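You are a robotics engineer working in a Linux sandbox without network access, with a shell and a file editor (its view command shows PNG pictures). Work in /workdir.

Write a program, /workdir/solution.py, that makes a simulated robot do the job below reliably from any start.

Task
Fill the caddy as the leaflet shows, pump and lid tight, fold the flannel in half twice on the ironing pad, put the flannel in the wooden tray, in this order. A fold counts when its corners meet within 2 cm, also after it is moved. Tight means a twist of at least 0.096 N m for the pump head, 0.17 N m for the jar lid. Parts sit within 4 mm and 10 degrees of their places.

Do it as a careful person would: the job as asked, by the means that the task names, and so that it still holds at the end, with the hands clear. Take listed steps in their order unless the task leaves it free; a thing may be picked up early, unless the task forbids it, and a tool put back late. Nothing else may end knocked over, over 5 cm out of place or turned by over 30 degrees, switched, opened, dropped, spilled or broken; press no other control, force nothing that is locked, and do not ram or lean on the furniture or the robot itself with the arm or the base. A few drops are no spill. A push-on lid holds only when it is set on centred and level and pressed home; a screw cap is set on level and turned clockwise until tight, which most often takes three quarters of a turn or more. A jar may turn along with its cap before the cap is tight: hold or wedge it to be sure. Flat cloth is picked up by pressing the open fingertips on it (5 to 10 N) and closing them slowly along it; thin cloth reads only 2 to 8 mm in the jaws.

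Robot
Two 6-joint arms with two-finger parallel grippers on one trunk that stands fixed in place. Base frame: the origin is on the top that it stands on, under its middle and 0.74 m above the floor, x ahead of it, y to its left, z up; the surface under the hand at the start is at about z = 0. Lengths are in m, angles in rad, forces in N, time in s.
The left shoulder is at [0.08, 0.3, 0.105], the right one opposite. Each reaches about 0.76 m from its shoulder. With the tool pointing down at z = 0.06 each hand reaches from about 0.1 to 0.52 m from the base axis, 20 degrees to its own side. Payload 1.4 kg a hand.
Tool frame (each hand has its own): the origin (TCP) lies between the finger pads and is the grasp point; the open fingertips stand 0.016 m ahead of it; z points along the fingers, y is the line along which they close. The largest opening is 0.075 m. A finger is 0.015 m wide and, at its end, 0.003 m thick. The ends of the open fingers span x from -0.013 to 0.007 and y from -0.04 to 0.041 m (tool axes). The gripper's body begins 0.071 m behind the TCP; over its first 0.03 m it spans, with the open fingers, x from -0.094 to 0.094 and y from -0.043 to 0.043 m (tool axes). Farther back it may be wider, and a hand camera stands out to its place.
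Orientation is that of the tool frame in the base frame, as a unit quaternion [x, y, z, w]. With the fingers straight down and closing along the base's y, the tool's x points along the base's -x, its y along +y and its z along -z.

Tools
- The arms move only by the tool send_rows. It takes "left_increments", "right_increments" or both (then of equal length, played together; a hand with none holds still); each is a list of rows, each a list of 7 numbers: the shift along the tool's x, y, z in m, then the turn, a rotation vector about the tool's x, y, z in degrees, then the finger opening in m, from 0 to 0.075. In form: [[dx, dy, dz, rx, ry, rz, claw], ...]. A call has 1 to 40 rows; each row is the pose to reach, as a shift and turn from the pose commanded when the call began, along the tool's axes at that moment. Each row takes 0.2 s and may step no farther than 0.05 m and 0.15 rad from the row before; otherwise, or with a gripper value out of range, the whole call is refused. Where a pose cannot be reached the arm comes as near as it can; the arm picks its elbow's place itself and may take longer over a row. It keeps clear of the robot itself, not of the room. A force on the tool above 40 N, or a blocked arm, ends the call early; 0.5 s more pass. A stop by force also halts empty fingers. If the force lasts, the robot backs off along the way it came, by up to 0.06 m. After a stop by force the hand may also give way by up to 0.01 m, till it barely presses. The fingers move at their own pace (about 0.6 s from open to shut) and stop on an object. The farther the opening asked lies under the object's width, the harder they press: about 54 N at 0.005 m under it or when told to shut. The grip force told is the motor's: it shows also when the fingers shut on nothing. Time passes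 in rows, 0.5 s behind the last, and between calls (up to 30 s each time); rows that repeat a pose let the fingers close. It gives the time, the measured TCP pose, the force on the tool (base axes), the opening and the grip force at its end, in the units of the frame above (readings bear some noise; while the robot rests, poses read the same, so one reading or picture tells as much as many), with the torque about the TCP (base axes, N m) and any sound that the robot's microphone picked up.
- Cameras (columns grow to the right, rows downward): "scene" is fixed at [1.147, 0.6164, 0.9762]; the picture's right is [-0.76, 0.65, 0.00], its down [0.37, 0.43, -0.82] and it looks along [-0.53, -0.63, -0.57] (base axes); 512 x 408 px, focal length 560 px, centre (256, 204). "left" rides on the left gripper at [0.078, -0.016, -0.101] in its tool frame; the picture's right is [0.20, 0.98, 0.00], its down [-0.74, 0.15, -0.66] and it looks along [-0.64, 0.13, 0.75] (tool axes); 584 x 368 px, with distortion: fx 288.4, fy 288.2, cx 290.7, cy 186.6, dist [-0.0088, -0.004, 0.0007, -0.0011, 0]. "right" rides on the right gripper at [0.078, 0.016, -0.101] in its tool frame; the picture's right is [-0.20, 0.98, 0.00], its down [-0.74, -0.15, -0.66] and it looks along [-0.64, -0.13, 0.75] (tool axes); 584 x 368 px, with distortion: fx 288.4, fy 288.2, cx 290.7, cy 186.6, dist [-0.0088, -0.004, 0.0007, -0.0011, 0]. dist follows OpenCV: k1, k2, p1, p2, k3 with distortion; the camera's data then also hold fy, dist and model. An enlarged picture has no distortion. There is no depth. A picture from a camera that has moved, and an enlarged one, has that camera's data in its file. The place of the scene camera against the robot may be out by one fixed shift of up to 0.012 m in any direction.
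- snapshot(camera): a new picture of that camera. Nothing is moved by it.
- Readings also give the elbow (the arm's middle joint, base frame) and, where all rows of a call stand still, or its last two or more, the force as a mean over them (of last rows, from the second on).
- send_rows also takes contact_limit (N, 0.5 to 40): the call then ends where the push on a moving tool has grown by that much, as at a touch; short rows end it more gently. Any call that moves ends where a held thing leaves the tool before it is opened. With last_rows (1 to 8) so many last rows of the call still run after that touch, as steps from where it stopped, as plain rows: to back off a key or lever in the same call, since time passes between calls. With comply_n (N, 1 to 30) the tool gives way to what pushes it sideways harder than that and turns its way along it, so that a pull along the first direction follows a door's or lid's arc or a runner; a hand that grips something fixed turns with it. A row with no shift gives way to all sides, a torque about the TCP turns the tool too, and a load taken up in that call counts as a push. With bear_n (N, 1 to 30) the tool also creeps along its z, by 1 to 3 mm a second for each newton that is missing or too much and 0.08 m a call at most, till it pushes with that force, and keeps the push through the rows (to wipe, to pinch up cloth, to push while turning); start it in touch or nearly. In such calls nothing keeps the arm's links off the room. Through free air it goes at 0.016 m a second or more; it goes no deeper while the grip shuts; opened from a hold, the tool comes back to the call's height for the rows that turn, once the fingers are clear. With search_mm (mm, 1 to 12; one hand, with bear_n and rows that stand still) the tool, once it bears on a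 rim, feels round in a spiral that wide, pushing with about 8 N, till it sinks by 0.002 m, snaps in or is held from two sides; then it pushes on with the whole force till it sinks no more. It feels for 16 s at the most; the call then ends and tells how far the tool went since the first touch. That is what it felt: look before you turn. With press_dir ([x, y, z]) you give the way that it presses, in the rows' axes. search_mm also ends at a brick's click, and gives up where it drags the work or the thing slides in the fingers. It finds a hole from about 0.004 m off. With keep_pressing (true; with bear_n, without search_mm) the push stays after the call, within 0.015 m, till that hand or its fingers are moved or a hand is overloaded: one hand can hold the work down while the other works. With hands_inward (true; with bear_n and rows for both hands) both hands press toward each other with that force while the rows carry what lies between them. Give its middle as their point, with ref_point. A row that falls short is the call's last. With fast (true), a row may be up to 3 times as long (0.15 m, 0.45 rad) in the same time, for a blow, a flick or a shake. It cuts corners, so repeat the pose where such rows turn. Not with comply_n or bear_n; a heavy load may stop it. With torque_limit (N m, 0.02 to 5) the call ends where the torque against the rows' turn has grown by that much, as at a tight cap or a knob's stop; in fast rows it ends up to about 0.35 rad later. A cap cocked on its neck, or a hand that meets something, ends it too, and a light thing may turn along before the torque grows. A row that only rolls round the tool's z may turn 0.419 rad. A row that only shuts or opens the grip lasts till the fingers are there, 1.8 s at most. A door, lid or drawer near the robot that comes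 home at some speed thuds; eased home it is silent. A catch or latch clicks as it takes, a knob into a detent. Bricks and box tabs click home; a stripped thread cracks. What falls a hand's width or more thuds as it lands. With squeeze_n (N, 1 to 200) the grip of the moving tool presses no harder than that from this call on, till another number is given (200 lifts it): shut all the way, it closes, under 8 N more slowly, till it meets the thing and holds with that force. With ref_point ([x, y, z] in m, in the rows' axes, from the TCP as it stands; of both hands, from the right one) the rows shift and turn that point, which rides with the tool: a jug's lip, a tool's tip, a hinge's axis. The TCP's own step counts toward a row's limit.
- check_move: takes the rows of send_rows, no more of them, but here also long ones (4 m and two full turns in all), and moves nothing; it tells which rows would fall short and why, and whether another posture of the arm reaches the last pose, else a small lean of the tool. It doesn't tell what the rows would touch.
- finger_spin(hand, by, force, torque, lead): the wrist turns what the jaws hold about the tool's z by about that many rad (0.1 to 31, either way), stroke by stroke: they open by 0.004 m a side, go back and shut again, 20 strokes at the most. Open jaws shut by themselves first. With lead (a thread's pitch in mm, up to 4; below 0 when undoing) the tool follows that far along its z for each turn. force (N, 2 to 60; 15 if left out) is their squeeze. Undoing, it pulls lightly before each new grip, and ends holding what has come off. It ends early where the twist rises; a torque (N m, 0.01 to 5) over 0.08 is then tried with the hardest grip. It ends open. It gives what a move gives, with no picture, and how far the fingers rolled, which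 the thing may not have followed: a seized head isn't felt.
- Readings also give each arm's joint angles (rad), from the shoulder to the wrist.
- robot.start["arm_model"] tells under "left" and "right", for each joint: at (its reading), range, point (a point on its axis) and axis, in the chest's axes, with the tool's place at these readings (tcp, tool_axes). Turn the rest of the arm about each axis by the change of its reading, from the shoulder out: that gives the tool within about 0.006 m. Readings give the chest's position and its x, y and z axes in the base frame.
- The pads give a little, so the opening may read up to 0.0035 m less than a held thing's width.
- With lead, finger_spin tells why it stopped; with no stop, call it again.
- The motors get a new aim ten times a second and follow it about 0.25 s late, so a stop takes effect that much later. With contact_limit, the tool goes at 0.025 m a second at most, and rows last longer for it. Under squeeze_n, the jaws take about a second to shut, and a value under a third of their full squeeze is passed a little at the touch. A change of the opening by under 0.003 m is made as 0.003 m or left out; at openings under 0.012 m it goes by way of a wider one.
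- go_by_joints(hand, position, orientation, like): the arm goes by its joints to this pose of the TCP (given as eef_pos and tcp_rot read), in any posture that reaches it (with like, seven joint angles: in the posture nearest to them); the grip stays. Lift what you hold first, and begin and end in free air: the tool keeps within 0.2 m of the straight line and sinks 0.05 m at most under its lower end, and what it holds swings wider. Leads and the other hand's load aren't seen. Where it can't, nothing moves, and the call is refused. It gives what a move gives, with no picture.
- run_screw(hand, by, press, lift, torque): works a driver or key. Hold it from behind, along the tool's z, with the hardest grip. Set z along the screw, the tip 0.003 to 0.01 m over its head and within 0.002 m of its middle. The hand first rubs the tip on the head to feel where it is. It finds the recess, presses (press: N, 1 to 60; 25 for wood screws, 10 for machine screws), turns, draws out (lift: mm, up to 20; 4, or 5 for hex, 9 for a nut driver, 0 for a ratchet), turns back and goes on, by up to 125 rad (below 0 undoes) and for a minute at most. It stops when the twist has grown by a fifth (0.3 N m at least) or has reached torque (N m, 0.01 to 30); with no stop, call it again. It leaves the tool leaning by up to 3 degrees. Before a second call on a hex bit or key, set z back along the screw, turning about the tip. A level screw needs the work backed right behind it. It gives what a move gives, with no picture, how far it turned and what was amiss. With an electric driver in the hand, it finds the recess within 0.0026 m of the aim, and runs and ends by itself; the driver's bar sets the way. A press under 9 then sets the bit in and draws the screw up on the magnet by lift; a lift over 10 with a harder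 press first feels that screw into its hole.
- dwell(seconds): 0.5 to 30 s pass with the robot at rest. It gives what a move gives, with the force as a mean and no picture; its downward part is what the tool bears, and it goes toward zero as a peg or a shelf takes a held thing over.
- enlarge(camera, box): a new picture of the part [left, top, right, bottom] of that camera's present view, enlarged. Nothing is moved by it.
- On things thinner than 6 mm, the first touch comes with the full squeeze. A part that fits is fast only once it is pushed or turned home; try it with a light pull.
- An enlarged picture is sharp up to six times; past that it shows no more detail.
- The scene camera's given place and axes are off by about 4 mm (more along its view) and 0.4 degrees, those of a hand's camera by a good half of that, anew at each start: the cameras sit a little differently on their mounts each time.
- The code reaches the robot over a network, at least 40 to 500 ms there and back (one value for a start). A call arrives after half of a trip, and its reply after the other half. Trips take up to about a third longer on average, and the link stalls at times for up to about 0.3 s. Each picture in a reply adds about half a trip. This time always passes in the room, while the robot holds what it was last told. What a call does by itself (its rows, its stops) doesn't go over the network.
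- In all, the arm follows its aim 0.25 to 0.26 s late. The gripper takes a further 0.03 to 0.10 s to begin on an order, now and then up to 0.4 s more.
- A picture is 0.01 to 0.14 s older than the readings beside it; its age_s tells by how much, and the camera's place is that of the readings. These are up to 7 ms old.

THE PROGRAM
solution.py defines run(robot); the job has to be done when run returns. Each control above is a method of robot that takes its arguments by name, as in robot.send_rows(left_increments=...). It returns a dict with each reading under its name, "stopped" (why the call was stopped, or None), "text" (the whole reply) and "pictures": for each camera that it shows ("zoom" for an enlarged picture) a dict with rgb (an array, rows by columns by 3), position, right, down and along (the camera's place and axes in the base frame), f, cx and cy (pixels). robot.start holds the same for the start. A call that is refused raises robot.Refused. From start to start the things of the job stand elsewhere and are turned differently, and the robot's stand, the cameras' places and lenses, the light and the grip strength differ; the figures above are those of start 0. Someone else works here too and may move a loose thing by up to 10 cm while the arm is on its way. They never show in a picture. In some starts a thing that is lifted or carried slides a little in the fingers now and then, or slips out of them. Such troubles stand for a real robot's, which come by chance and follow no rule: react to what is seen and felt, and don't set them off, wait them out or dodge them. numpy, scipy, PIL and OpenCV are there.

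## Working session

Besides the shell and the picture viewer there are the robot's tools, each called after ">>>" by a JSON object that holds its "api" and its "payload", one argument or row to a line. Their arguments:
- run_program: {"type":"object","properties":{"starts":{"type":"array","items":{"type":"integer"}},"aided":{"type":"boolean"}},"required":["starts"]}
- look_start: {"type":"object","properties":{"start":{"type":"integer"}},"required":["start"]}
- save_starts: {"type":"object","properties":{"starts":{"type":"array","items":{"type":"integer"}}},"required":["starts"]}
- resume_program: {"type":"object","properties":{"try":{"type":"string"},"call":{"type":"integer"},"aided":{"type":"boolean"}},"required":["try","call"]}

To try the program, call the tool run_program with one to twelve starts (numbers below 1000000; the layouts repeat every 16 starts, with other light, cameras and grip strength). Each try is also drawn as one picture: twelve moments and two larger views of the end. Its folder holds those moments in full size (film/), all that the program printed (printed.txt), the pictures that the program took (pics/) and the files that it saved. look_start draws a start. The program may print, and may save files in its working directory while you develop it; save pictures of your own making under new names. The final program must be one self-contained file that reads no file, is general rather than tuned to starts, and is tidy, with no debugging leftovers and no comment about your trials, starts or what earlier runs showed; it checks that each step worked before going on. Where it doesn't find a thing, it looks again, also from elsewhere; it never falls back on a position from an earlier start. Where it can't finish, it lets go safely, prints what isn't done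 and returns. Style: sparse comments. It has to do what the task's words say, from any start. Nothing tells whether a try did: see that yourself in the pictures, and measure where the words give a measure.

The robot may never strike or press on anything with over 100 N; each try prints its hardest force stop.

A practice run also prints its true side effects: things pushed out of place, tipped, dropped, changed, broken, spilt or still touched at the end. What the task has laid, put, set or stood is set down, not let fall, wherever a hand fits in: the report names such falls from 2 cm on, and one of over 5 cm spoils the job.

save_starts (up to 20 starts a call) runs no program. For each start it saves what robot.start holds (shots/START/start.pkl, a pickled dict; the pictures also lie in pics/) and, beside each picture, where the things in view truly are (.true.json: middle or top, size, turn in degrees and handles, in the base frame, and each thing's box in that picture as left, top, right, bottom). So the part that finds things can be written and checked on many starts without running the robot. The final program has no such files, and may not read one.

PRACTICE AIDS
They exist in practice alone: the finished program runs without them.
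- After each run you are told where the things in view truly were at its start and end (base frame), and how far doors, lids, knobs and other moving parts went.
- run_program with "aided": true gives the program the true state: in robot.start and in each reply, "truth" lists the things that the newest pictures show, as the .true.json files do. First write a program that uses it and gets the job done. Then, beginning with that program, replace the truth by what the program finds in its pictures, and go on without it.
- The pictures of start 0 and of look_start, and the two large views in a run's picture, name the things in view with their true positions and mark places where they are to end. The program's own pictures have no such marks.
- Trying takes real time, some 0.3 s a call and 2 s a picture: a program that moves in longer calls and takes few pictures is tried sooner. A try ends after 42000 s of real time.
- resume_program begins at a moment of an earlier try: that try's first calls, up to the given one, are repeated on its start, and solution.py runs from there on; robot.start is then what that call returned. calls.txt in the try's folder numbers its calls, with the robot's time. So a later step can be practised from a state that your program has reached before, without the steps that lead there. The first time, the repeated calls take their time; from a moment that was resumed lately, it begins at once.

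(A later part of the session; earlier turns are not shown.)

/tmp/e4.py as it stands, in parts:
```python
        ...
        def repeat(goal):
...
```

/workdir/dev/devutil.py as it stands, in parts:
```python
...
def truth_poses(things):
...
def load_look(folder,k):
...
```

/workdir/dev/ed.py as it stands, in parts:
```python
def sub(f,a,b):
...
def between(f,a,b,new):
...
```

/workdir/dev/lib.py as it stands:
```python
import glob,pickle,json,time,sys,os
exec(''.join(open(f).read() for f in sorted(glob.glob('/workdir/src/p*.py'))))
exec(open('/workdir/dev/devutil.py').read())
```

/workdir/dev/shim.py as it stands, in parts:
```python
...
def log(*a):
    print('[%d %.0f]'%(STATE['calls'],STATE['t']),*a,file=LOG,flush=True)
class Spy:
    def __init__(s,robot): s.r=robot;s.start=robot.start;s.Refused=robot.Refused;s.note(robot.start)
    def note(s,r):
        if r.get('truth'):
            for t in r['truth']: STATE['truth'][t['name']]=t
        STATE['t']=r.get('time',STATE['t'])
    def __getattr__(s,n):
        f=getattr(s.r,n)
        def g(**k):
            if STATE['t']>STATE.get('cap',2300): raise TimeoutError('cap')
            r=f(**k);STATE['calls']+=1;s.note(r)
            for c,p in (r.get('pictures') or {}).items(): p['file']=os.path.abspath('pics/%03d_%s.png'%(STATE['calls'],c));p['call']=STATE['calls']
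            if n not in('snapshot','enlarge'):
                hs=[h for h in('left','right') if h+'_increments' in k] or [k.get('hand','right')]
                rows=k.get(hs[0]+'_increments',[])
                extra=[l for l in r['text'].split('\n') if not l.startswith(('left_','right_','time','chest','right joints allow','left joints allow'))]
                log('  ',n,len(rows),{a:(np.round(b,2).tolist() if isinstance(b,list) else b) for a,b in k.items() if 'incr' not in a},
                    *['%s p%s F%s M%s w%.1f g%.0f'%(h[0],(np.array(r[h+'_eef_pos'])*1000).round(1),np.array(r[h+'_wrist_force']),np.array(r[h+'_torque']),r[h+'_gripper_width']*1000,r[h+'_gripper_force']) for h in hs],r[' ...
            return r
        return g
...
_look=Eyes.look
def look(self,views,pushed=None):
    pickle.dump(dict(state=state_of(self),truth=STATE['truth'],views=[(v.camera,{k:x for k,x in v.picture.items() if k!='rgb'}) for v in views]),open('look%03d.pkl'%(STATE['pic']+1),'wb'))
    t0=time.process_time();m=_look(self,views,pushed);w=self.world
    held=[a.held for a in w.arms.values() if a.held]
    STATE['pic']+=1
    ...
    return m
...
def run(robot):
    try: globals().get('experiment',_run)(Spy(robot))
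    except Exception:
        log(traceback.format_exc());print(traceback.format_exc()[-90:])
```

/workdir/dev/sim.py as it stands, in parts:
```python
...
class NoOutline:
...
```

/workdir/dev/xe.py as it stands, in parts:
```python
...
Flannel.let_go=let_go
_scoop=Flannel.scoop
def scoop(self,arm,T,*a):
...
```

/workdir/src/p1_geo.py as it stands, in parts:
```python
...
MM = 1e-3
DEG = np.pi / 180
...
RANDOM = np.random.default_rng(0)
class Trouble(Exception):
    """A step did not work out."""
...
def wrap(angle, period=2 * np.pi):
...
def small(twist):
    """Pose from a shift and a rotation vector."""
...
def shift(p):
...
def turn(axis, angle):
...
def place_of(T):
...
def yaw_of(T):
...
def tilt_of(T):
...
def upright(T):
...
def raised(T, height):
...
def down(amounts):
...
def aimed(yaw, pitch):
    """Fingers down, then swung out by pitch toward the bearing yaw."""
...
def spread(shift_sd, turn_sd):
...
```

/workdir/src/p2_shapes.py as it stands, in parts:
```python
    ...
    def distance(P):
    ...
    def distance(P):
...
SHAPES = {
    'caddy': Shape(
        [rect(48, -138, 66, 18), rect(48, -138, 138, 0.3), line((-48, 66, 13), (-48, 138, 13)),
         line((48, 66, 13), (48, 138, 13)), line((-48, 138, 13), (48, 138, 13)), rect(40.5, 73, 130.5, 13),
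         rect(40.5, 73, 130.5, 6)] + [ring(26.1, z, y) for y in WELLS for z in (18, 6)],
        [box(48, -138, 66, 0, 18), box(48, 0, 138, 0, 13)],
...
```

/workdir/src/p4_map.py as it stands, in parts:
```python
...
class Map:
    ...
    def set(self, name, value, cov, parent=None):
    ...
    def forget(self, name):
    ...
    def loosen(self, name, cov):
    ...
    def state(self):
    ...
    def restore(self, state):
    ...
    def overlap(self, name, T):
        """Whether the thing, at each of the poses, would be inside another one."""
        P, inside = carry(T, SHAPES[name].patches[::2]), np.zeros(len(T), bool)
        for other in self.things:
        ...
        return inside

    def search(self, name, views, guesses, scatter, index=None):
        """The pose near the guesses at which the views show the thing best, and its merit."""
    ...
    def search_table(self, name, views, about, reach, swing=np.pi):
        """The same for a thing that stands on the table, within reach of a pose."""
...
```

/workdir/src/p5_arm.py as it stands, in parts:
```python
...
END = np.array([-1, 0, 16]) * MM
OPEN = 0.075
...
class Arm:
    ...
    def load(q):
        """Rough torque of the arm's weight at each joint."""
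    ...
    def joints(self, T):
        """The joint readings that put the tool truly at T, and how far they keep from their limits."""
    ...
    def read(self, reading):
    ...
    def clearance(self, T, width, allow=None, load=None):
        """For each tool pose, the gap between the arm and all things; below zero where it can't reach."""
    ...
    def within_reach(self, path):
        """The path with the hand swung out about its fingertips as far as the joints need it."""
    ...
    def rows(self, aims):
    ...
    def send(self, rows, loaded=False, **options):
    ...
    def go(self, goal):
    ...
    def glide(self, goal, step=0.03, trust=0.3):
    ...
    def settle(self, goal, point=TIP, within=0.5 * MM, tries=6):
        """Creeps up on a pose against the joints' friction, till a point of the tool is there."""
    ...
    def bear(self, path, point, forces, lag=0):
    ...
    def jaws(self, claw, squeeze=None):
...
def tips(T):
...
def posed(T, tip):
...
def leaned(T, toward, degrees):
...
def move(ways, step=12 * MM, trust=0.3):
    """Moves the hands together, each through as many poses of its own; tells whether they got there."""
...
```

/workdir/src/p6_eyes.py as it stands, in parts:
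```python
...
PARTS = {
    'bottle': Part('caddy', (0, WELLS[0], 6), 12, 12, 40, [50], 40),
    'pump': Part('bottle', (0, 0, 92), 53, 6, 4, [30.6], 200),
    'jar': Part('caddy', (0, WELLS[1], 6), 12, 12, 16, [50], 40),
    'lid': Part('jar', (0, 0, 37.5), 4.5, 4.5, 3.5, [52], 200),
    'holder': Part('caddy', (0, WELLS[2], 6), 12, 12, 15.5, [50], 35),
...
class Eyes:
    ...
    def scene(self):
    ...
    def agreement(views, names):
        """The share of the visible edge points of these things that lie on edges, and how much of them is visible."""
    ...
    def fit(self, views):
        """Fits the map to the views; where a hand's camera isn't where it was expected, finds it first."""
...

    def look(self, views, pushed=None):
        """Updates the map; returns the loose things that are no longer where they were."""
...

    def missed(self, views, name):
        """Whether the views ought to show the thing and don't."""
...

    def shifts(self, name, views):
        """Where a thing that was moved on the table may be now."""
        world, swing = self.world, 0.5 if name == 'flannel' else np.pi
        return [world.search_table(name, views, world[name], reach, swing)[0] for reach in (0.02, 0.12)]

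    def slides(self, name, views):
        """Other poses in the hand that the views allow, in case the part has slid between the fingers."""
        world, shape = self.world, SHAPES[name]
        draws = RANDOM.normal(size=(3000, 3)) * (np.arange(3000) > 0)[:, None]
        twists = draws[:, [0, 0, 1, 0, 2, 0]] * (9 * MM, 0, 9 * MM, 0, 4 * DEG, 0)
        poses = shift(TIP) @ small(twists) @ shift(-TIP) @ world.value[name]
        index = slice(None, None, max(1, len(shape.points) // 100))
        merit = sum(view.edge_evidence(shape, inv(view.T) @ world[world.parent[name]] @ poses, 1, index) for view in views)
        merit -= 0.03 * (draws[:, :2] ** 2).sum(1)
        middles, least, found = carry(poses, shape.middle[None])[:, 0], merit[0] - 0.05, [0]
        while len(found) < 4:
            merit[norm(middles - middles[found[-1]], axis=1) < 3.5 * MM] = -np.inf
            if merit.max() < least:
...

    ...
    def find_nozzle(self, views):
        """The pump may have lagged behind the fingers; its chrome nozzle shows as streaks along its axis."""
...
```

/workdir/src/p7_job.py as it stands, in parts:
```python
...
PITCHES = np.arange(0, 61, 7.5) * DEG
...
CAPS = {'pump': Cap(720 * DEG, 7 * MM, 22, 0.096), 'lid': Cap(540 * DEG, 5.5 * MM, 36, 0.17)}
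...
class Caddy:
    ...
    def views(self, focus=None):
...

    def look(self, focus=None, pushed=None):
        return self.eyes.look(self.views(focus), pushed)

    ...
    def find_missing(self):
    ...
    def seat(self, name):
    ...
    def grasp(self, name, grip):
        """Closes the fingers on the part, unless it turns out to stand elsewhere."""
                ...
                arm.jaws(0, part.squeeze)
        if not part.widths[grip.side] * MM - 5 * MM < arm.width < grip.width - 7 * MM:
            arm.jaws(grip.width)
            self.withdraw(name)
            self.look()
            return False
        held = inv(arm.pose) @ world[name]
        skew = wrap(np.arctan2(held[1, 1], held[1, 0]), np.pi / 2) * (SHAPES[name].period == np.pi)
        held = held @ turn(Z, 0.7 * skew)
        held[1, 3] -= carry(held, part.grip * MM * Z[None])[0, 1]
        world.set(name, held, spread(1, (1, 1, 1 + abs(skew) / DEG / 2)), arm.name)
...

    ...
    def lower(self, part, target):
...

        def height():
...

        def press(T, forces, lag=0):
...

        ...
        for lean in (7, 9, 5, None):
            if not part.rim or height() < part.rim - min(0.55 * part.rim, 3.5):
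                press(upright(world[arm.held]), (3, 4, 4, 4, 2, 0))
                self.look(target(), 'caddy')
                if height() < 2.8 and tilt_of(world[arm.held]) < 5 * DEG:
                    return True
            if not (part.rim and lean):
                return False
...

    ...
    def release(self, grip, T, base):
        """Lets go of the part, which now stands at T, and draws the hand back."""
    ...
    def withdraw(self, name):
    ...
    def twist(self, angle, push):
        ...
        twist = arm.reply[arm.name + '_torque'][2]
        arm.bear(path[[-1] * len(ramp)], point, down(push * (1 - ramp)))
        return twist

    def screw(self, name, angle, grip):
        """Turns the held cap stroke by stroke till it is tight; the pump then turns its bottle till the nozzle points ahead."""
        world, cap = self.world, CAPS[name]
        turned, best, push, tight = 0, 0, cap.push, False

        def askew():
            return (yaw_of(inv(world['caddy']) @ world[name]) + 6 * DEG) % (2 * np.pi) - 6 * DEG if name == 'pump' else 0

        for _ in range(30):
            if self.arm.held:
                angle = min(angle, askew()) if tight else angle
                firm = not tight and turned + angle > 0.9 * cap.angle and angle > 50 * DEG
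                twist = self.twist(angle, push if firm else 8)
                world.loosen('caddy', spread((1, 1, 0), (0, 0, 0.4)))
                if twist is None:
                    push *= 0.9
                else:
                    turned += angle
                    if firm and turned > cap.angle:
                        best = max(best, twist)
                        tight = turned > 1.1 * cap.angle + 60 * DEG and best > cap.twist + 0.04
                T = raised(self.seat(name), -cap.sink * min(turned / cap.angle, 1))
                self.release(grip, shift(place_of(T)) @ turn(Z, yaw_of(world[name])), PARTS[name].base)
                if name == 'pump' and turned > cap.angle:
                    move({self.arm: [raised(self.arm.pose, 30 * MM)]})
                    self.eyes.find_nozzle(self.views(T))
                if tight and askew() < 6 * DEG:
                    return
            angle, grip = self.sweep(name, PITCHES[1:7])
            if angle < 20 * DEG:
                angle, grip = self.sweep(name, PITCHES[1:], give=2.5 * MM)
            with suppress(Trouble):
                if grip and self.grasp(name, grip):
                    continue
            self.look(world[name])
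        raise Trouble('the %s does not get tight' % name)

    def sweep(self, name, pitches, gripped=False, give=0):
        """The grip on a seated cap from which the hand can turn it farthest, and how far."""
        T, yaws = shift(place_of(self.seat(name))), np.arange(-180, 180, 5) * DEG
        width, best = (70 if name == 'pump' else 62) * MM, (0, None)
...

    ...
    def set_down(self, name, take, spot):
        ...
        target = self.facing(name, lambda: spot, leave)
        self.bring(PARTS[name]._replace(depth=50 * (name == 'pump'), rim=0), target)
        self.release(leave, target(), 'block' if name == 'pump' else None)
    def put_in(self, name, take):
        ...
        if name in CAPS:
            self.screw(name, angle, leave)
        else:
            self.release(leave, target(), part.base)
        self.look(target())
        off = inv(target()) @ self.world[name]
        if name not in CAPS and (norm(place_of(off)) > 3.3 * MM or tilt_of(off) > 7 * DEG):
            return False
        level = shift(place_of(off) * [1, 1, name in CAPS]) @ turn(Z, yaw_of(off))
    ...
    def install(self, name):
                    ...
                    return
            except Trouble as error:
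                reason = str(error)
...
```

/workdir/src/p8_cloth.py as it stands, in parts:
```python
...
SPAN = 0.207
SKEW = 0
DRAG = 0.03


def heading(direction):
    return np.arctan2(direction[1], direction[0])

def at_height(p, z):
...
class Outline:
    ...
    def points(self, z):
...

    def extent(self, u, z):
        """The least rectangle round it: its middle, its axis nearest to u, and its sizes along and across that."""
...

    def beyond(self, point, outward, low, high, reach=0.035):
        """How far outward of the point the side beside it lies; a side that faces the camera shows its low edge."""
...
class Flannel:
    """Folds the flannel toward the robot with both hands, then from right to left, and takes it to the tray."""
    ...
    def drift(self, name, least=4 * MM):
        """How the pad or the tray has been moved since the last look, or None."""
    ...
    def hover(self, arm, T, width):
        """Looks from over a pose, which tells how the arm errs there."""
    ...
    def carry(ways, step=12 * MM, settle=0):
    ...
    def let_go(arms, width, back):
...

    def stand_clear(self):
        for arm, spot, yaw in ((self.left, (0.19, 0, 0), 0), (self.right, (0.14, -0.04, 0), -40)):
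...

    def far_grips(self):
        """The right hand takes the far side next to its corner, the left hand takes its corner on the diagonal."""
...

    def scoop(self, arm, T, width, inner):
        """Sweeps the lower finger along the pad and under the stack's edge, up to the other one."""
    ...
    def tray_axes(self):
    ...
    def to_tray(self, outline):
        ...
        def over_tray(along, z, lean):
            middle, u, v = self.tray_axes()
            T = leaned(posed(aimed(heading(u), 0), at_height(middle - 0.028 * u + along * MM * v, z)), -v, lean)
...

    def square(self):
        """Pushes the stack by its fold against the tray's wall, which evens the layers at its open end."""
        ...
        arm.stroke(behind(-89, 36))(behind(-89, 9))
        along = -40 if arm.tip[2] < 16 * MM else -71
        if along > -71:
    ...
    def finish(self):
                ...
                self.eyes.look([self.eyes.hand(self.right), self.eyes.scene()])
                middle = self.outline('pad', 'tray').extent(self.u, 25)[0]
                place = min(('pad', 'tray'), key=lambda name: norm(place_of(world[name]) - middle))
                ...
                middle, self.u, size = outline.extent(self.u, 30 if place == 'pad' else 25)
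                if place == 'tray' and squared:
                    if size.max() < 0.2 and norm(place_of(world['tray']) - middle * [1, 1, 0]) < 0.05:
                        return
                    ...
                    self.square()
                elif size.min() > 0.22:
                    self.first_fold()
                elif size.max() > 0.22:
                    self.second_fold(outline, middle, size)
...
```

```bash
cd /workdir; cp -r src src_bak_042; cat > /tmp/e.py <<'EOF'
exec(open('/workdir/dev/ed.py').read())
between('p6_eyes.py','    def look(self, views, pushed=None):','    def missed(self, views, name):','''    def look(self, views, touched=None):
        """Updates the map, doubting most what was just touched; returns the things that were moved on the table."""
        world, moved = self.world, []
        if touched == 'caddy':
            world.loosen(touched, spread((2, 2, 0), (0, 0, 0.7)))
        for name in world.things:
            world.loosen(name, spread(0.7, 1) if world.parent[name] in world.arms else spread((0.1, 0.1, 0), (0, 0, 0.05)))
        before = world.state()
        self.fit(views)
        for name in world.things:
            was, parent, (share, seen) = world.value[name], world.parent[name], self.agreement(views, [name])
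            if parent in world.arms and seen > 0.12 and share < 0.9:
                guesses = self.slides(name, views, bool(touched))
            elif not parent and name != 'leaflet' and self.missed(views, name):
                guesses = self.shifts(name, views)
            elif name == touched and parent and seen > 0.1 and share < 0.85:
                guesses = self.perches(name, views)
            elif name == 'caddy' and seen > 0.1 and share < (0.8 if touched else 0.65):
                guesses = [world.search_table(name, views, world[name], 0.025, 0.12)[0]]
            else:
                continue
            for T in guesses:
                world.restore(before)
                world.set(name, T, spread(1.5, 2) if parent else spread((3, 3, 0.03), (0.02, 0.02, 4)), parent)
                trial = world.state()
                self.fit(views)
                now, shown = self.agreement(views, [name])
                if now * min(1.3 * shown / seen, 1) > max(share + 0.08, 0.5):
                    before, share = trial, now
            if guesses:
                world.restore(before)
                self.fit(views)
                if not parent and norm(between(was, world.value[name]) * np.repeat((1, 0.02), 3)) > 4 * MM:
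                    moved.append(name)
        return moved

''')
between('p6_eyes.py','    def shifts(self, name, views):','        world, shape = self.world, SHAPES[name]\n        draws','''    def shifts(self, name, views):
        """Where a thing that was moved on the table may be now."""
        world, swing = self.world, 0.5 if name in ('flannel', 'caddy') else np.pi
        return [world.search_table(name, views, world[name], reach, swing)[0] for reach in (0.02, 0.12)]

    def perches(self, name, views):
        """Where a part may have stayed on its base's rim."""
        world = self.world
        twists = RANDOM.normal(size=(1500, 6)) * (2 * MM, 2 * MM, 0, 3 * DEG, 3 * DEG, 2 * DEG)
        guesses = raised(world[name], RANDOM.uniform(0, PARTS[name].rim * MM, len(twists))) @ small(twists)
        T = world.search(name, views, guesses, np.repeat((0.7 * MM, DEG), 3))[0]
        return [inv(world[world.parent[name]]) @ T]

    def slides(self, name, views, pressed):
        """Other poses in the hand that the views allow, in case the part has slid; pressed down, it can only slide up."""
''')
sub('p6_eyes.py','''merit[0] - 0.05, [0]
''','''merit[0] - 0.05, [0]
        merit[pressed & ((middles - middles[0]) @ world[world.parent[name]][2, :3] < -MM)] = -np.inf
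''')
sub('p4_map.py','''        P, inside = carry(T, SHAPES[name].patches[::2]), np.zeros(len(T), bool)''',
'''        P = carry(T, SHAPES[name].patches[::2] * (1, 1, 1 if name == 'flannel' else 0.3))
        inside = np.zeros(len(T), bool)''')
sub('p7_job.py','''    def look(self, focus=None, pushed=None):
        return self.eyes.look(self.views(focus), pushed)''','''    def look(self, focus=None, touched=None):
        return self.eyes.look(self.views(focus), touched)''')
sub('p7_job.py','''        if not part.widths[grip.side] * MM - 5 * MM < arm.width < grip.width - 7 * MM:
            arm.jaws(grip.width)
            self.withdraw(name)
            self.look()
            return False
''','''        if not part.widths[grip.side] * MM - 5 * MM < arm.width < grip.width - 7 * MM:
            absent = arm.width < 5 * MM and not world.parent[name]
            arm.jaws(grip.width)
            self.withdraw(name)
            if name not in self.look() and absent:
                world.forget(name)
                self.find_missing()
            return False
''')
sub('p7_job.py','''            if not part.rim or height() < part.rim - min(0.55 * part.rim, 3.5):
                press(upright(world[arm.held]), (3, 4, 4, 4, 2, 0))
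                self.look(target(), 'caddy')
                if height() < 2.8 and tilt_of(world[arm.held]) < 5 * DEG:
                    return True
''','''            if not part.rim or height() < part.rim - min(0.55 * part.rim, 3.5 if lean else 2):
                press(upright(world[arm.held]), (3, 4, 4, 4, 2, 0))
                self.look(target(), 'caddy')
                most = max(2.8, 0 if lean else part.rim - 2) if part.base else 8
                if height() < most and tilt_of(world[arm.held]) < 5 * DEG:
                    return True
''')
sub('p7_job.py','''PARTS[name]._replace(depth=50 * (name == 'pump'), rim=0)''','''PARTS[name]._replace(base=None, depth=50 * (name == 'pump'), rim=0)''')
sub('p7_job.py','''        arm.bear(path[[-1] * len(ramp)], point, down(push * (1 - ramp)))''','''        arm.bear(np.array([arm.pose] * len(ramp)), point, down(push * (1 - ramp)))''')
between('p7_job.py','    def screw(self, name, angle, grip):','    def sweep(self, name, pitches','''    def screw(self, name, angle, grip):
        """Turns the held cap stroke by stroke till it is tight."""
        cap = CAPS[name]
        turned, best, push = 0, 0, cap.push
        for _ in range(24):
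            if grip:
                firm = turned + angle > 0.9 * cap.angle and angle > 50 * DEG
                twist = self.twist(angle, push if firm else 8)
                if twist is None:
                    push *= 0.9
                else:
                    turned += angle
                    best = max(best, twist) if firm and turned > cap.angle else best
                self.leave_cap(name, grip, turned / cap.angle)
                if turned > 1.1 * cap.angle + 60 * DEG and best > cap.twist + 0.04:
                    return
            angle, grip = self.take_cap(name)
        raise Trouble('the %s does not get tight' % name)

    def point_nozzle(self):
        """Turns the bottle by its tight pump till the nozzle points ahead, if three strokes can do it."""
        def askew():
            return (yaw_of(inv(self.world['caddy']) @ self.world['pump']) + 8 * DEG) % (2 * np.pi) - 8 * DEG

        for strokes in (3, 2, 1):
            if 8 * DEG < askew() < strokes * 150 * DEG:
                angle, grip = self.take_cap('pump')
                if grip:
                    self.twist(min(angle, askew()), 8)
                    self.leave_cap('pump', grip, 1)

    def take_cap(self, name):
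        """Takes hold of a seated cap; gives the angle that it can be turned by, and the grip, or None."""
        angle, grip = self.sweep(name, PITCHES[1:7])
        if angle < 20 * DEG:
            angle, grip = self.sweep(name, PITCHES[1:], give=2.5 * MM)
        with suppress(Trouble):
            if grip and self.grasp(name, grip):
                return angle, grip
        self.look(self.world[name])
        return 0, None

    def leave_cap(self, name, grip, share):
        """Lets go of a cap that is screwed on by that share of its thread."""
        T = raised(self.seat(name), -CAPS[name].sink * min(share, 1))
        self.release(grip, shift(place_of(T)) @ turn(Z, yaw_of(self.world[name])), PARTS[name].base)
        if name == 'pump' and share >= 1:
            move({self.arm: [raised(self.arm.pose, 30 * MM)]})
        self.look(touched='caddy')
        if name == 'pump' and share >= 1:
            self.eyes.find_nozzle(self.views(self.world[name]))

''')
sub('p7_job.py','''            self.screw(name, angle, leave)
        else:
            self.release(leave, target(), part.base)
        self.look(target())
''','''            self.screw(name, angle, leave)
            if name == 'pump':
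                self.point_nozzle()
        else:
            self.release(leave, target(), part.base)
            self.look(target(), name)
''')
sub('p7_job.py','''(norm(place_of(off)) > 3.3 * MM or tilt_of(off) > 7 * DEG)''','''(norm(place_of(off) * (1, 1, 1.4)) > 3.3 * MM or tilt_of(off) > 7 * DEG)''')
sub('p9_run.py','''        except Trouble as error:''','''        except Exception as error:''')
sub('p9_run.py','''with suppress(Trouble):''','''with suppress(Exception):''')
sub('dev/shim.py',"raise TimeoutError('cap')","raise Cap_('cap')")
sub('dev/shim.py',"class Spy:","class Cap_(BaseException): pass\nclass Spy:")
sub('dev/shim.py',"    except Exception:\n        log(traceback","    except (Exception,Cap_):\n        log(traceback")
sub('dev/shim.py',"def look(self,views,pushed=None):\n    pickle.dump(dict(state","def look(self,views,pushed=None):\n    pickle.dump(dict(touched=pushed,state")
EOF
python /tmp/e.py; cat dev/ed.py
cat > /tmp/perch.py <<'EOF'
exec(open('/workdir/dev/lib.py').read())
import re
for f in sorted(glob.glob('runs/042_*')):
    L=open(f+'/log.txt').read().split('\n');out=[]
    for i,l in enumerate(L):
        if '< install' in l and 'look#' in L[i-1]:
            name=[x for x in L[:i] if '> install' in x][-1].split()[-1]
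            if name in CAPS: continue
            k=int(re.search(r'look#(\d+)',L[i-1]).group(1))
            w,e,R,Lf,vs,tr=load_look(f,k);t0=time.time()
            T0=w.value[name];st=w.state();e.look(vs);s0=e.agreement(vs,[name])[0];w.restore(st)
            e.look(vs,name);off=inv(T0)@w.value[name];s1=e.agreement(vs,[name])[0]
            out.append('%s %.0f>%.0f %s t%.0f%s'%(name[:4],s0*100,s1*100,(place_of(off)*1000).round().astype(int).tolist(),tilt_of(off)/DEG,' XX' if norm(place_of(off)*(1,1,1.4))>3.3*MM else ''))
    print(f[-3:],' | '.join(out),flush=True)
EOF
time python /tmp/perch.py
```

```text
def sub(f,a,b):
    f='/workdir/src/'+f if not f.startswith('/') and not f.startswith('dev') else f
    s=open(f).read();assert s.count(a)==1,(f,a,s.count(a));open(f,'w').write(s.replace(a,b))
def between(f,a,b,new):
    f='/workdir/src/'+f if not f.startswith('dev') else f
    s=open(f).read();assert s.count(a)==1,(a,s.count(a));i=s.index(a);j=s.index(b,i+1) if b else len(s);open(f,'w').write(s[:i]+new+s[j:])
100 bott 48>44 [0, 1, 0] t0 | jar 65>65 [-1, 1, 0] t0 | hold 86>86 [-1, -1, -1] t0 | dish 75>75 [1, 1, 0] t0 | rest 67>81 [0, 3, 2] t5 XX | teal 82>82 [1, -1, 0] t0
101 bott 75>75 [0, 1, 0] t0 | jar 80>80 [-1, 0, -1] t0 | hold 90>90 [-1, 0, 0] t0 | dish 77>77 [1, 1, 0] t0 | rest 98>98 [0, 1, 1] t0 | teal 87>87 [1, 0, 0] t0 | soap 81>81 [0, 0, 1] t0 | shad 83>83 [-1, 1, 0] t0
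102 bott 73>73 [-1, 0, 0] t0 | jar 70>73 [0, 0, -1] t0 | hold 86>86 [1, 0, -1] t0 | teal 84>84 [0, 0, 1] t0
103 bott 67>77 [0, -4, 0] t2 XX | jar 70>80 [2, 0, -1] t0 | hold 87>87 [-1, 0, 0] t0 | dish 84>84 [0, 1, 0] t0 | rest 97>97 [1, 1, 1] t0 | teal 84>84 [0, 0, 0] t0 | soap 99>99 [1, 0, 0] t0 | shad 83>83 [0, 0, 0] t0
104 bott 69>69 [0, -1, 0] t1 | jar 69>69 [-1, 1, -1] t0 | hold 84>84 [-1, 0, 0] t0 | dish 81>81 [1, 1, 0] t0 | rest 93>93 [1, 1, 1] t0 | teal 79>79 [0, -1, 1] t0 | soap 93>93 [-1, 0, 0] t0 | shad 75>75 [-1, -1, 0] t0
105 bott 74>74 [0, -1, 0] t0 | jar 74>74 [-1, 0, 0] t0 | hold 86>86 [-2, 0, 0] t0 | dish 84>84 [0, -1, 0] t0 | rest 64>99 [1, -1, 3] t5 XX | teal 85>85 [-1, 1, 0] t0
106 bott 75>75 [-1, 1, 0] t0 | jar 69>81 [0, 1, -1] t4 | hold 93>93 [-1, 1, -1] t0 | dish 91>91 [1, 0, 0] t0 | rest 98>98 [1, 0, 0] t0 | teal 90>90 [-1, 0, 0] t0 | soap 99>99 [-1, 1, 1] t0 | shad 89>89 [0, 0, 0] t0
107 bott 82>82 [-1, -1, 0] t0 | jar 67>76 [-2, 1, -1] t1 | hold 87>87 [0, 1, 0] t0
t96 bott 56>70 [0, 1, -2] t2 | jar 31>31 [0, 0, 0] t0
t97 bott 80>80 [-2, 0, 0] t0 | jar 64>64 [0, 1, 0] t0 | hold 92>92 [-1, -1, -1] t0 | dish 85>85 [0, 0, 0] t0 | rest 97>97 [0, 1, 0] t0 | teal 87>87 [0, 0, 0] t0 | soap 76>76 [-1, 1, 1] t0 | shad 77>77 [1, 1, 0] t0
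t98 bott 72>72 [-1, 0, 0] t0 | jar 69>69 [1, 0, 0] t0 | hold 85>85 [-2, 1, -1] t0
t99 bott 82>82 [-1, -1, 0] t0 | jar 73>73 [-1, 1, -1] t0 | hold 85>85 [-1, 0, -1] t0 | dish 86>86 [-1, -1, 0] t0 | rest 97>97 [1, 0, 1] t0 | teal 74>90 [-1, 1, 1] t1 | soap 95>95 [-1, -1, 1] t0 | shad 88>88 [0, 0, 0] t0
real	3m5.018s
user	3m31.279s
sys	0m2.241s
```

```bash
cd /workdir; python - <<'EOF'
exec(open('/workdir/dev/lib.py').read())
d=pickle.load(open('runs/042_start100/look010.pkl','rb'));print(d['views'][0][1].get('file'))
for s in range(16):
    import json,glob
    f=glob.glob('shots/%d/**/*scene.true.json'%s,recursive=True)
    if not f: continue
    t=json.load(open(f[0]));t=t if isinstance(t,list) else t['things'];P=truth_poses(t)
    fl=[x for x in t if x['name']=='flannel'][0]
    pad,tray=P['pad'],P['tray'];pad=shift(place_of(pad))@turn(Z,wrap(yaw_of(pad),np.pi/2))
    p=carry(pad,np.array([[-0.05,0.1645,0.02]]));g=SHAPES['tray'].distance(carry(inv(tray),p),False)
    print(s,(place_of(pad)*1000).round(),round(yaw_of(pad)/DEG),(place_of(tray)*1000).round(),round(wrap(yaw_of(tray),np.pi/2)/DEG),'gap',(g*1000).round(),'fl',(carry(inv(pad),np.array([fl['centre']]))*1000).round(),fl['yaw'])
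EOF
cat dev/sim.py | head -70
```

```text
/workdir/runs/042_start100/pics/036_right.png
"kinematic dry run: perfect arms, no pictures"
exec(open('/workdir/dev/t6.py').read().split("if __name__")[0])
def why(a,tt,wd):
    g=a.clearance(tt,wd,dict(pad=1,flannel=1,tray=.004));T=tt[g.argmin()];q=a.joints(T)[0];fr=a.true_frames(q);o=[b for b in a.world.arms.values() if b is not a][0]
    parts={'hand':carry(T,a.body_skin)};parts.update({'link%d'%i:carry(fr[j],p) for i,(j,p) in enumerate(LINK_SKINS)})
    r=[(convex(pc)(P).min(),n,'piece%d'%k) for n,P in parts.items() for k,pc in enumerate(o.pieces())]+[(np.hypot(P[:,0],P[:,1]).min()-.025,n,'post') for n,P in parts.items()]
    b=min(r);return '%.0f %s %s'%(b[0]*1000,*b[1:]),(a.joints(tt)[0][a.joints(tt)[1].argmin()]/DEG).round()
class Dry:
    def __init__(s,w): s.w=w;s.n=0
    def send_rows(s,**k):
        r=dict(stopped=None,text='')
        for n,a in s.w.arms.items():
            T=a.command;wd=a.width
            if n+'_increments' in k:
                rows=np.array(k[n+'_increments'],float);json.dumps(k);P=small(rows[:,:6]*([1]*3+[DEG]*3));D=between(np.vstack([np.eye(4)[None],P[:-1]]),P)
                assert len(rows)<=40 and norm(D[:,:3],axis=1).max()<.05 and norm(D[:,3:],axis=1).max()<.15,(norm(D[:,:3],axis=1).max(),norm(D[:,3:],axis=1).max())
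                Ts=a.command@P;T=Ts[-1];wd=max(rows[-1,6],.008);s.n+=len(rows)*.2+.7
                q=a.solve(Ts);tt=a.tool(q);room=a.joints(tt)[1].min();gap=a.clearance(tt,wd,dict(pad=1,flannel=1,tray=.004)).min()
                if room<.05 or gap<.004: print('   ',n,s.where,'room %.2f gap %.0f'%(room,gap*1000),place_of(T),why(a,tt,wd))
            r.update({n+'_gripper_width':wd,n+'_tcp_rot':Rotation.from_matrix(T[:3,:3]).as_quat(),n+'_eef_pos':T[:3,3]})
        return r
class NoOutline:
    _p=Arm.pressing;Arm.pressing=lambda s,path,point,f:NoOutline._p(s,path,point,0*f)
    def corner(s,g,*a): return at_height(g,0)
for st in eval(sys.argv[1]+','):
    w,E,R,L=truemap(st);rb=Dry(w);R.robot=L.robot=rb;t0=time.time()
    f=[t for t in json.load(open(f'shots/{st}/pics/000_scene.true.json'))['things'] if t['name']=='flannel'][0];c=np.array(f['own_corners']);d=c[0]-c[3]+c[1]-c[2]
    w.set('flannel',shift(c.mean(0)*[1,1,0])@turn(Z,np.arctan2(d[1],d[0]))@shift(-CORNERS.mean(0)*MM),ON_TABLE)
    if 'tray' not in w.things: w.set('tray',shift([.3,.1,0]),ON_TABLE)
    for n,p in PARTS.items(): w.set(n,seat_of(n),ON_TABLE,p.base)
    F=Flannel(w,E,R,L);F.look=lambda a:None;F.drift=lambda *a:None;E.look=lambda *a:[];E.hand=E.around=lambda *a:0;F.outline=lambda *a:NoOutline();m=place_of(w['flannel'])
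    print(st)
    rb.where='clear';F.stand_clear();rb.where='f1';F.first_fold();rb.where='clear';F.stand_clear();u,v=F.axes;m=m+(np.clip(.225-m[0]+.138,.03,.07)-.07)*u
    rb.where='f2';F.second_fold(NoOutline(),m,np.array([.145,.29]));rb.where='clear';F.stand_clear()
    rb.where='tray';NoOutline.extent=lambda s,*a:[m+.06*v];F.to_tray(NoOutline());F.stand_clear();rb.where='sq';F.square();F.stand_clear();print('   sim %.0f s, cpu %.0f'%(rb.n,time.time()-t0),flush=True)Traceback (most recent call last):
  File "<stdin>", line 11, in <module>
KeyError: 'yaw'
```

```bash
cd /workdir; python - <<'EOF'
exec(open('/workdir/dev/lib.py').read())
for s in range(16):
    import json,glob
    f=glob.glob('shots/%d/**/*scene.true.json'%s,recursive=True)
    if not f: continue
    t=json.load(open(f[0]));t=t if isinstance(t,list) else t['things'];P=truth_poses([x for x in t if 'yaw' in x])
    fl=[x for x in t if x['name']=='flannel'][0]
    if 'tray' not in P: continue
    pad,tray=P['pad'],P['tray'];pad=shift(place_of(pad))@turn(Z,wrap(yaw_of(pad),np.pi/2))
    p=carry(pad,np.array([[-0.05,0.1645,0.02]]));g=SHAPES['tray'].distance(carry(inv(tray),p),False)
    print(s,(place_of(pad)*1000).round(),round(yaw_of(pad)/DEG),(place_of(tray)*1000).round(),round(wrap(yaw_of(tray),np.pi/2)/DEG),'gap',(g*1000).round(),'fl',(carry(inv(pad),np.array(fl['own_corners']))[:,:2]*1000).round().astype(int).tolist())
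EOF
```

```text
0 [ 325. -250.    0.] 2 [231.  61.   0.] -8 gap [35.] fl [[150, -139], [139, 142], [-144, 136], [-133, -145]]
1 [ 299. -301.    0.] 5 [230.  28.   0.] -1 gap [62.] fl [[152, -138], [138, 144], [-146, 134], [-131, -147]]
2 [ 321. -264.    0.] 1 [230.  53.   0.] -11 gap [36.] fl [[150, -139], [140, 143], [-145, 137], [-134, -145]]
3 [ 294. -263.    0.] 0 [255.  64.   0.] -9 gap [55.] fl [[150, -139], [140, 142], [-144, 136], [-134, -145]]
4 [ 311. -255.    0.] -2 [363.  72.   0.] -12 gap [70.] fl [[151, -139], [139, 142], [-144, 136], [-133, -146]]
5 [ 310. -247.    0.] 1 [295.  84.   0.] -13 gap [65.] fl [[153, -137], [139, 144], [-146, 135], [-132, -147]]
6 [ 307. -261.    0.] 0 [304.  90.   0.] 28 gap [42.] fl [[150, -139], [140, 142], [-144, 137], [-134, -144]]
7 [ 295. -262.    0.] 1 [348.  72.   0.] 33 gap [75.] fl [[152, -139], [140, 143], [-144, 136], [-133, -146]]
8 [ 332. -260.    0.] 0 [367.  56.   0.] -17 gap [63.] fl [[150, -139], [140, 142], [-144, 137], [-134, -145]]
9 [ 313. -305.    0.] 4 [190.  39.   0.] 4 gap [80.] fl [[152, -138], [139, 143], [-145, 134], [-133, -146]]
10 [ 323. -288.    0.] 0 [339.  36.   0.] 4 gap [48.] fl [[150, -140], [140, 141], [-144, 137], [-134, -145]]
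11 [ 332. -241.    0.] -2 [266.  85.   0.] -11 gap [46.] fl [[152, -138], [139, 144], [-145, 135], [-132, -146]]
12 [ 310. -306.    0.] 1 [226.  45.   0.] 29 gap [72.] fl [[152, -139], [139, 143], [-145, 135], [-132, -147]]
13 [ 328. -247.    0.] -1 [328.  91.   0.] -30 gap [66.] fl [[150, -138], [139, 142], [-144, 136], [-132, -145]]
14 [ 331. -243.    0.] 2 [280. 100.   0.] -20 gap [64.] fl [[151, -138], [139, 142], [-145, 135], [-133, -146]]
15 [ 300. -312.    0.] 2 [211.  19.   0.] 21 gap [62.] fl [[150, -139], [140, 141], [-143, 137], [-134, -144]]
```

```bash
cd /workdir; cat > /tmp/e.py <<'EOF'
exec(open('/workdir/dev/ed.py').read())
sub('p7_job.py','''(norm(place_of(off) * (1, 1, 1.4)) > 3.3 * MM or tilt_of(off) > 7 * DEG)''','''max(norm(place_of(off)), off[2, 3] + 0.03 * tilt_of(off)) > 3.3 * MM''')
sub('p6_eyes.py','''        return [inv(world[world.parent[name]]) @ T]''','''        return [inv(world[world.parent[name]]) @ T] * int(T[2, 3] > world[name][2, 3] + 1.5 * MM)''')
between('p8_cloth.py','    def extent(self, u, z):','    def beyond(self','''    def extent(self, u, low, high):
        """The least rectangle round it: its middle, its axis nearest to u, and its sizes along and across that."""
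        P = np.array([self.points(z)[0, self.open | (self.open.mean() < 0.3)] for z in (low, high)])
        angle = cv2.minAreaRect(P[0, :, :2].astype(np.float32) / MM)[2] * DEG
        axes = turn(Z, heading(u) + wrap(angle - heading(u), np.pi / 2))[:3, :3]
        first, last = (P @ axes).min(1).max(0), (P @ axes).max(1).min(0)
        return at_height(axes @ (first + last) / 2, 0), axes[:, 0], (last - first)[:2]

''')
between('p8_cloth.py','    def stand_clear(self):','    def far_grips(self):','''    def park(self, arm):
        spot, yaw = ((0.19, 0, 0), 0) if arm is self.left else ((0.14, -0.04, 0), -40)
        rest = posed(aimed(yaw * DEG, 0), at_height(arm.foot + spot, 125))
        if norm(arm.tip - tips(rest)) > 0.03:
            arm.go(arm.within_reach(rest[None])[0])

    def stand_clear(self):
        self.park(self.left)
        self.park(self.right)

''')
between('p8_cloth.py','    def scoop(self, arm, T, width, inner):','    def square(self):','''    def axes_of(self, name):
        T = self.world[name]
        self.u = turn(Z, heading(self.u) + wrap(yaw_of(T) - heading(self.u), np.pi / 2))[:3, 0]
        return place_of(T), *self.axes

    def dustpan(self, lip, lean, width=OPEN):
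        """The left hand leaning toward the pad, with its lower fingertip at the lip."""
        u, v = self.axes
        T = leaned(aimed(heading(u), 0), -v, lean)
        return posed(T, lip - width / 2 * T[:3, 1])

    def take_stack(self, outline):
        """Pushes the stack's open end over the pad's side into the left hand, which shuts on all its layers."""
        right, left = self.right, self.left
        pad, u, v = self.axes_of('pad')
        middle, _, size = outline.extent(u, 23.5, 42)
        fold, end = (middle + side * size[1] / 2 * v for side in (-1, 1))
        fold, end = fold - v * outline.beyond(fold, -v, 30, 36), end + v * outline.beyond(end - 0.03 * u, v, 23.5, 42)
        push = (pad - end) @ v + PAD + OVERHANG

        def lip(out, z):
            pad = place_of(self.world['pad'])
            return at_height(middle - 0.03 * u + ((pad - middle) @ v + PAD + out * MM) * v, z)

        def pusher(along, z=27):
            return posed(aimed(heading(v), 30 * DEG), at_height(fold + along * v, z))

        leans = np.arange(55, 34, -2)
        gaps = left.clearance(np.array([self.dustpan(lip(5.5, 11), lean) for lean in leans]), OPEN, {'pad': 1})
        lean = leans[np.minimum(gaps, 3 * MM).argmax()]
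        self.hover(right, pusher(-0.025), OPEN)
        self.hover(left, self.dustpan(lip(5.5, 11), lean), OPEN)
        if norm(place_of(self.world['pad']) - pad) > 8 * MM:
            raise Trouble('the pad was moved')
        for arm, T in ((left, self.dustpan(lip(5.5, 11), lean)), (right, pusher(-0.025))):
            arm.glide(T, 10 * MM)
            arm.settle(T, END, MM, 2)
        move({right: [pusher(push - 5 * MM)]}, 6 * MM)
        self.pushed(lip(0, 0))
        move({right: [pusher(push - 0.03, 29), pusher(push - 0.05, 90)]})
        self.shut(lip, lean)
        if left.width < 8 * MM:
            raise Trouble('the left hand gets no hold of the flannel')
        self.park(right)

    def pushed(self, p):
        pass

    def shut(self, lip, lean):
        left = self.left
        widths = np.linspace(OPEN, 0.012, 9)
        path = [self.dustpan(lip(out, z), lean, width) for out, z, width in zip(
            np.interp(range(9), (0, 2, 8), (5.5, 5, -8)), np.interp(range(9), (0, 2, 8), (14, 22, 40)), widths)]
        left.claw, left.gripping = 0, True
        left.send(np.c_[np.array(left.rows(left.joints(np.array(path))[0]))[:, :6], widths].tolist(), squeeze_n=40)
        left.jaws(0, 40)

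    def to_tray(self, outline):
        """Lifts the stack by its open end and trails it down into the tray."""
        arm = self.left
        self.take_stack(outline)
        v = self.axes[1]
        self.carry({arm: [shift(0.03 * Z + 0.005 * v) @ arm.pose]})
        arm.command = arm.reading

        def over_tray(along, z, lean):
            middle, u, v = self.axes_of('tray')
            T = leaned(posed(aimed(heading(u), 0), at_height(middle - 0.028 * u + along * MM * v, z)), -v, lean)
            return posed(turn(Z, 6 * DEG) @ T, tips(T) + (along - 45) * MM * np.tan(-6 * DEG) * u)

        self.carry({arm: [posed(arm.pose, at_height(arm.tip + 0.03 * v, 150)), over_tray(-35, 160, 45)]}, 18 * MM)
        self.drift('tray')
        self.carry({arm: [over_tray(*key) for key in ((-35, 160, 45), (-35, 120, 45), (0, 80, 45), (32, 45, LAST), (45, 22, LAST))]}, 11 * MM)
        self.let_go([arm], 0.04, 0.05)

''')
sub('p8_cloth.py','''            middle, u, v = self.tray_axes()''','''            middle, u, v = self.axes_of('tray')''')
sub('p8_cloth.py','''SKEW = 0
''','''SKEW = 0
PAD = 0.1645
OVERHANG = 0.023
LAST = 40
WALL = -40
''')
sub('p8_cloth.py','along = -40 if','along = WALL if')
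between('p8_cloth.py',"                middle = self.outline('pad', 'tray')","                if place == 'tray' and squared:","""                middle = self.outline('pad', 'tray').extent(self.u, 20, 30)[0]
                place = min(('pad', 'tray'), key=lambda name: norm(place_of(world[name]) - middle))
                outline = self.outline(place)
                middle, self.u, size = outline.extent(self.u, *((23.5, 40) if place == 'pad' else (10, 30)))
""")
sub('p8_cloth.py',"norm(place_of(world['tray']) - middle * [1, 1, 0])","norm(place_of(world['tray']) - middle)")
sub('p8_cloth.py',"size.min() > 0.22","size.min() > 0.21")
sub('p8_cloth.py',"size.max() > 0.22","size.max() > 0.21")
between('dev/xe.py','_scoop=Flannel.scoop','_ti0=','')
sub('dev/sim.py',"NoOutline.extent=lambda s,*a:[m+.06*v]","NoOutline.extent=lambda s,*a:[m+.04*v,0,[.145,.145]];NoOutline.beyond=lambda *a:0")
EOF
python /tmp/e.py; grep -n "second_fold(self" -A6 src/p8_cloth.py; time python dev/sim.py 0,1,2,6,8,9,12,13
```

```text
228:    def second_fold(self, outline, middle, size):
229-        arm, (u, v) = self.right, self.axes
230-        ends = [outline.corner(middle - size[0] / 2 * u - side * size[1] / 2 * v, (u, side * v), insets, 32.5)
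231-                for side, insets in ((1, (22, 25)), (-1, (45, 50)))]
232-        self.u = unit(np.cross(ends[1] - ends[0], Z))
233-        u, v = self.axes
234-
0
   sim 155 s, cpu 1
1
    left f1 room 0.32 gap 2 [ 0.2395 -0.188   0.0563] ('22 link3 piece11', array([-55.,  54.,  25.,  63.,  -9., -10.]))
    left f1 room 0.80 gap -2 [ 0.2222 -0.1733  0.1236] ('18 link3 piece11', array([-83.,  31.,  62.,  56., -27.,  50.]))
    right tray room -0.09 gap -118 [ 0.2974 -0.3672  0.0758] ('253 link0 post', array([ -25.,    5.,   97.,   94.,  -25., -123.]))
    right tray room -0.09 gap -120 [ 0.2968 -0.3673  0.0358] ('128 hand piece5', array([ -25.,    8.,  104.,   85.,  -25., -123.]))
    right tray room -0.07 gap -99 [ 0.289  -0.2733  0.0354] ('124 hand piece5', array([ -24.,    7.,  105.,   84.,  -26., -122.]))
   sim 158 s, cpu 1
2
   sim 155 s, cpu 1
6
   sim 156 s, cpu 1
8
   sim 155 s, cpu 1
9
    left f1 room 0.34 gap 3 [ 0.2425 -0.1923  0.0564] ('23 link3 piece11', array([-55.,  54.,  26.,  60.,  -9.,  -9.]))
    left f1 room 0.81 gap 1 [ 0.2254 -0.1772  0.1236] ('21 link3 piece11', array([-83.,  31.,  62.,  55., -26.,  52.]))
    right tray room -0.09 gap -123 [ 0.2965 -0.3728  0.0758] ('254 link0 post', array([ -26.,    5.,   97.,   94.,  -25., -123.]))
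    right tray room -0.09 gap -125 [ 0.2959 -0.3729  0.0358] ('137 hand piece5', array([ -26.,    8.,  104.,   85.,  -25., -123.]))
    right tray room -0.07 gap -104 [ 0.2897 -0.278   0.0354] ('133 hand piece5', array([ -25.,    7.,  105.,   85.,  -25., -122.]))
   sim 158 s, cpu 1
12
    right tray room -0.05 gap -78 [ 0.293  -0.3729  0.0758] ('250 link0 post', array([ -26.,    4.,   99.,   93.,  -26., -121.]))
    right tray room -0.05 gap -80 [ 0.2924 -0.373   0.0358] ('138 hand piece5', array([ -27.,    7.,  105.,   84.,  -26., -121.]))
    right tray room -0.03 gap -58 [ 0.2912 -0.2778  0.0353] ('133 hand piece5', array([ -25.,    6.,  106.,   83.,  -26., -120.]))
   sim 157 s, cpu 1
13
   sim 154 s, cpu 1
real	0m9.215s
user	0m9.305s
sys	0m0.058s
```

```bash
cd /workdir; cat > /tmp/e.py <<'EOF'
exec(open('/workdir/dev/ed.py').read())
sub('p8_cloth.py','''        def pusher(along, z=27):
            return posed(aimed(heading(v), 30 * DEG), at_height(fold + along * v, z))''','''        def pusher(along, z=28):
            return posed(aimed(heading(-v), -18 * DEG), at_height(fold + along * v, z))''')
sub('p8_cloth.py',"pusher(push - 0.03, 29)","pusher(push - 0.03, 30)")
EOF
python /tmp/e.py; sed -i 's/room<.05 or gap<.004/room<.1 or gap<.012 and s.where=="tray" or gap<.002/' dev/sim.py; time python dev/sim.py 0,1,2,3,4,5,6,7,8,9,10,11,12,13,14,15 | grep -v "left f1"| cut -c1-150
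```

```text
0
    left tray room 1.00 gap 7 [ 0.2572 -0.1018  0.0473] ('127 hand post', array([-50.,  20.,  98.,  26.,  24., -60.]))
    left tray room 0.53 gap 6 [0.2105 0.1195 0.0306] ('176 hand post', array([-21.,  -8., 131.,  43.,  38., -24.]))
   sim 150 s, cpu 1
1
    left tray room 0.84 gap 9 [ 0.2484 -0.1494  0.0509] ('129 hand post', array([-55.,  23., 100.,  11.,  23., -70.]))
    left tray room 0.45 gap 6 [0.2028 0.0829 0.0312] ('128 hand post', array([-31., -12., 135.,  31.,  32., -43.]))
   sim 152 s, cpu 1
2
    left tray room 1.01 gap 8 [ 0.2598 -0.1145  0.0476] ('133 hand post', array([-51.,  23.,  95.,  27.,  24., -60.]))
    left tray room 0.57 gap 6 [0.2126 0.1125 0.0307] ('177 hand post', array([-22.,  -5., 129.,  43.,  38., -22.]))
   sim 150 s, cpu 1
3
    left tray room 1.01 gap 8 [ 0.2622 -0.1084  0.0491] ('133 hand post', array([-49.,  21., 101.,  18.,  29., -60.]))
    left tray room 0.63 gap 6 [0.2355 0.1229 0.0304] ('195 hand post', array([-18.,  -1., 125.,  45.,  39., -19.]))
   sim 151 s, cpu 1
4
    left tray room 0.93 gap 9 [ 0.268  -0.0959  0.0496] ('140 hand post', array([-46.,  17., 100.,  22.,  35., -58.]))
    left tray room 0.75 gap 6 [0.3466 0.1321 0.0297] ('250 link0 post', array([-11.,  23.,  95.,  59.,  40.,  -6.]))
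   sim 151 s, cpu 1
5
    left tray room 0.95 gap 8 [ 0.2593 -0.0919  0.0492] ('127 hand post', array([-48.,  18., 107.,  14.,  31., -61.]))
    left tray room 0.82 gap 6 [0.2794 0.1444 0.03  ] ('235 link0 post', array([-11.,  10., 112.,  55.,  40.,  -5.]))
   sim 150 s, cpu 1
6
    left tray room 1.02 gap 8 [ 0.2626 -0.1078  0.0486] ('134 hand post', array([-49.,  22.,  99.,  22.,  28., -59.]))
    left tray room 0.33 gap 6 [0.2538 0.124  0.0304] ('150 hand post', array([-20., -21., 142.,  24.,  23., -61.]))
   sim 151 s, cpu 1
7
    left tray room 0.99 gap 8 [ 0.2596 -0.1081  0.0491] ('129 hand post', array([-50.,  21., 102.,  17.,  28., -61.]))
    left tray room 0.44 gap 6 [0.2952 0.1011 0.0303] ('166 hand post', array([-23., -10., 136.,  18.,  18., -68.]))
   sim 152 s, cpu 1
8
    left tray room 0.97 gap 8 [ 0.2626 -0.1027  0.0499] ('132 hand post', array([-48.,  16., 101.,  20.,  32., -61.]))
    left tray room 0.68 gap 6 [0.3559 0.1174 0.03  ] ('253 link0 post', array([-13.,  27.,  88.,  63.,  40.,  -3.]))
   sim 150 s, cpu 1
9
    left tray room 0.83 gap 9 [ 0.2511 -0.1506  0.0517] ('130 hand post', array([-54.,  24., 102.,   5.,  26., -70.]))
    left tray room 0.27 gap 6 [0.1581 0.091  0.0319] ('104 hand post', array([-37., -28., 146.,  31.,  26., -55.]))
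   sim 152 s, cpu 1
10
    left tray room 0.98 gap 8 [ 0.2627 -0.1349  0.0492] ('141 hand post', array([-52.,  25.,  93.,  22.,  27., -62.]))
    left tray room 0.78 gap 6 [0.3073 0.0884 0.0301] ('202 hand post', array([-20.,   7., 117.,  34.,  34., -37.]))
   sim 151 s, cpu 1
11
    left tray room 0.99 gap 8 [ 0.2676 -0.0852  0.048 ] ('139 hand post', array([-46.,  17.,  96.,  32.,  31., -54.]))
    left tray room 0.70 gap 6 [0.2483 0.1448 0.0301] ('224 hand post', array([-12.,   2., 121.,  52.,  40.,  -9.]))
   sim 148 s, cpu 1
12
    left tray room 0.90 gap 8 [ 0.2594 -0.1484  0.0515] ('138 hand post', array([-52.,  26.,  99.,   7.,  29., -67.]))
    left tray room 0.20 gap 6 [0.1748 0.0773 0.0322] ('59 hand post', array([-50., -36., 150.,  26.,   4., -87.]))
   sim 152 s, cpu 1
13
    left tray room 0.94 gap 9 [ 0.2652 -0.0884  0.0495] ('135 hand post', array([-46.,  15., 102.,  21.,  34., -58.]))
    left tray room 0.44 gap 6 [0.3304 0.1538 0.0303] ('262 link0 post', array([-11.,  29.,  86.,  77.,  39.,  17.]))
   sim 150 s, cpu 1
14
    left tray room 0.89 gap 8 [ 0.2568 -0.0882  0.0496] ('123 hand post', array([-47.,  17., 110.,   9.,  31., -62.]))
    left tray room 0.67 gap 6 [0.2716 0.1621 0.0301] ('240 link0 post', array([ -9.,  13., 109.,  63.,  40.,   7.]))
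   sim 149 s, cpu 1
15
    left tray room 0.88 gap 8 [ 0.2571 -0.1564  0.0514] ('140 hand post', array([-54.,  26.,  97.,  11.,  27., -68.]))
    left tray room 0.24 gap 6 [0.165  0.0583 0.0325] ('49 hand post', array([-52., -30., 148.,  23.,   8., -82.]))
   sim 153 s, cpu 1
real	0m19.138s
user	0m19.009s
sys	0m0.101s
```

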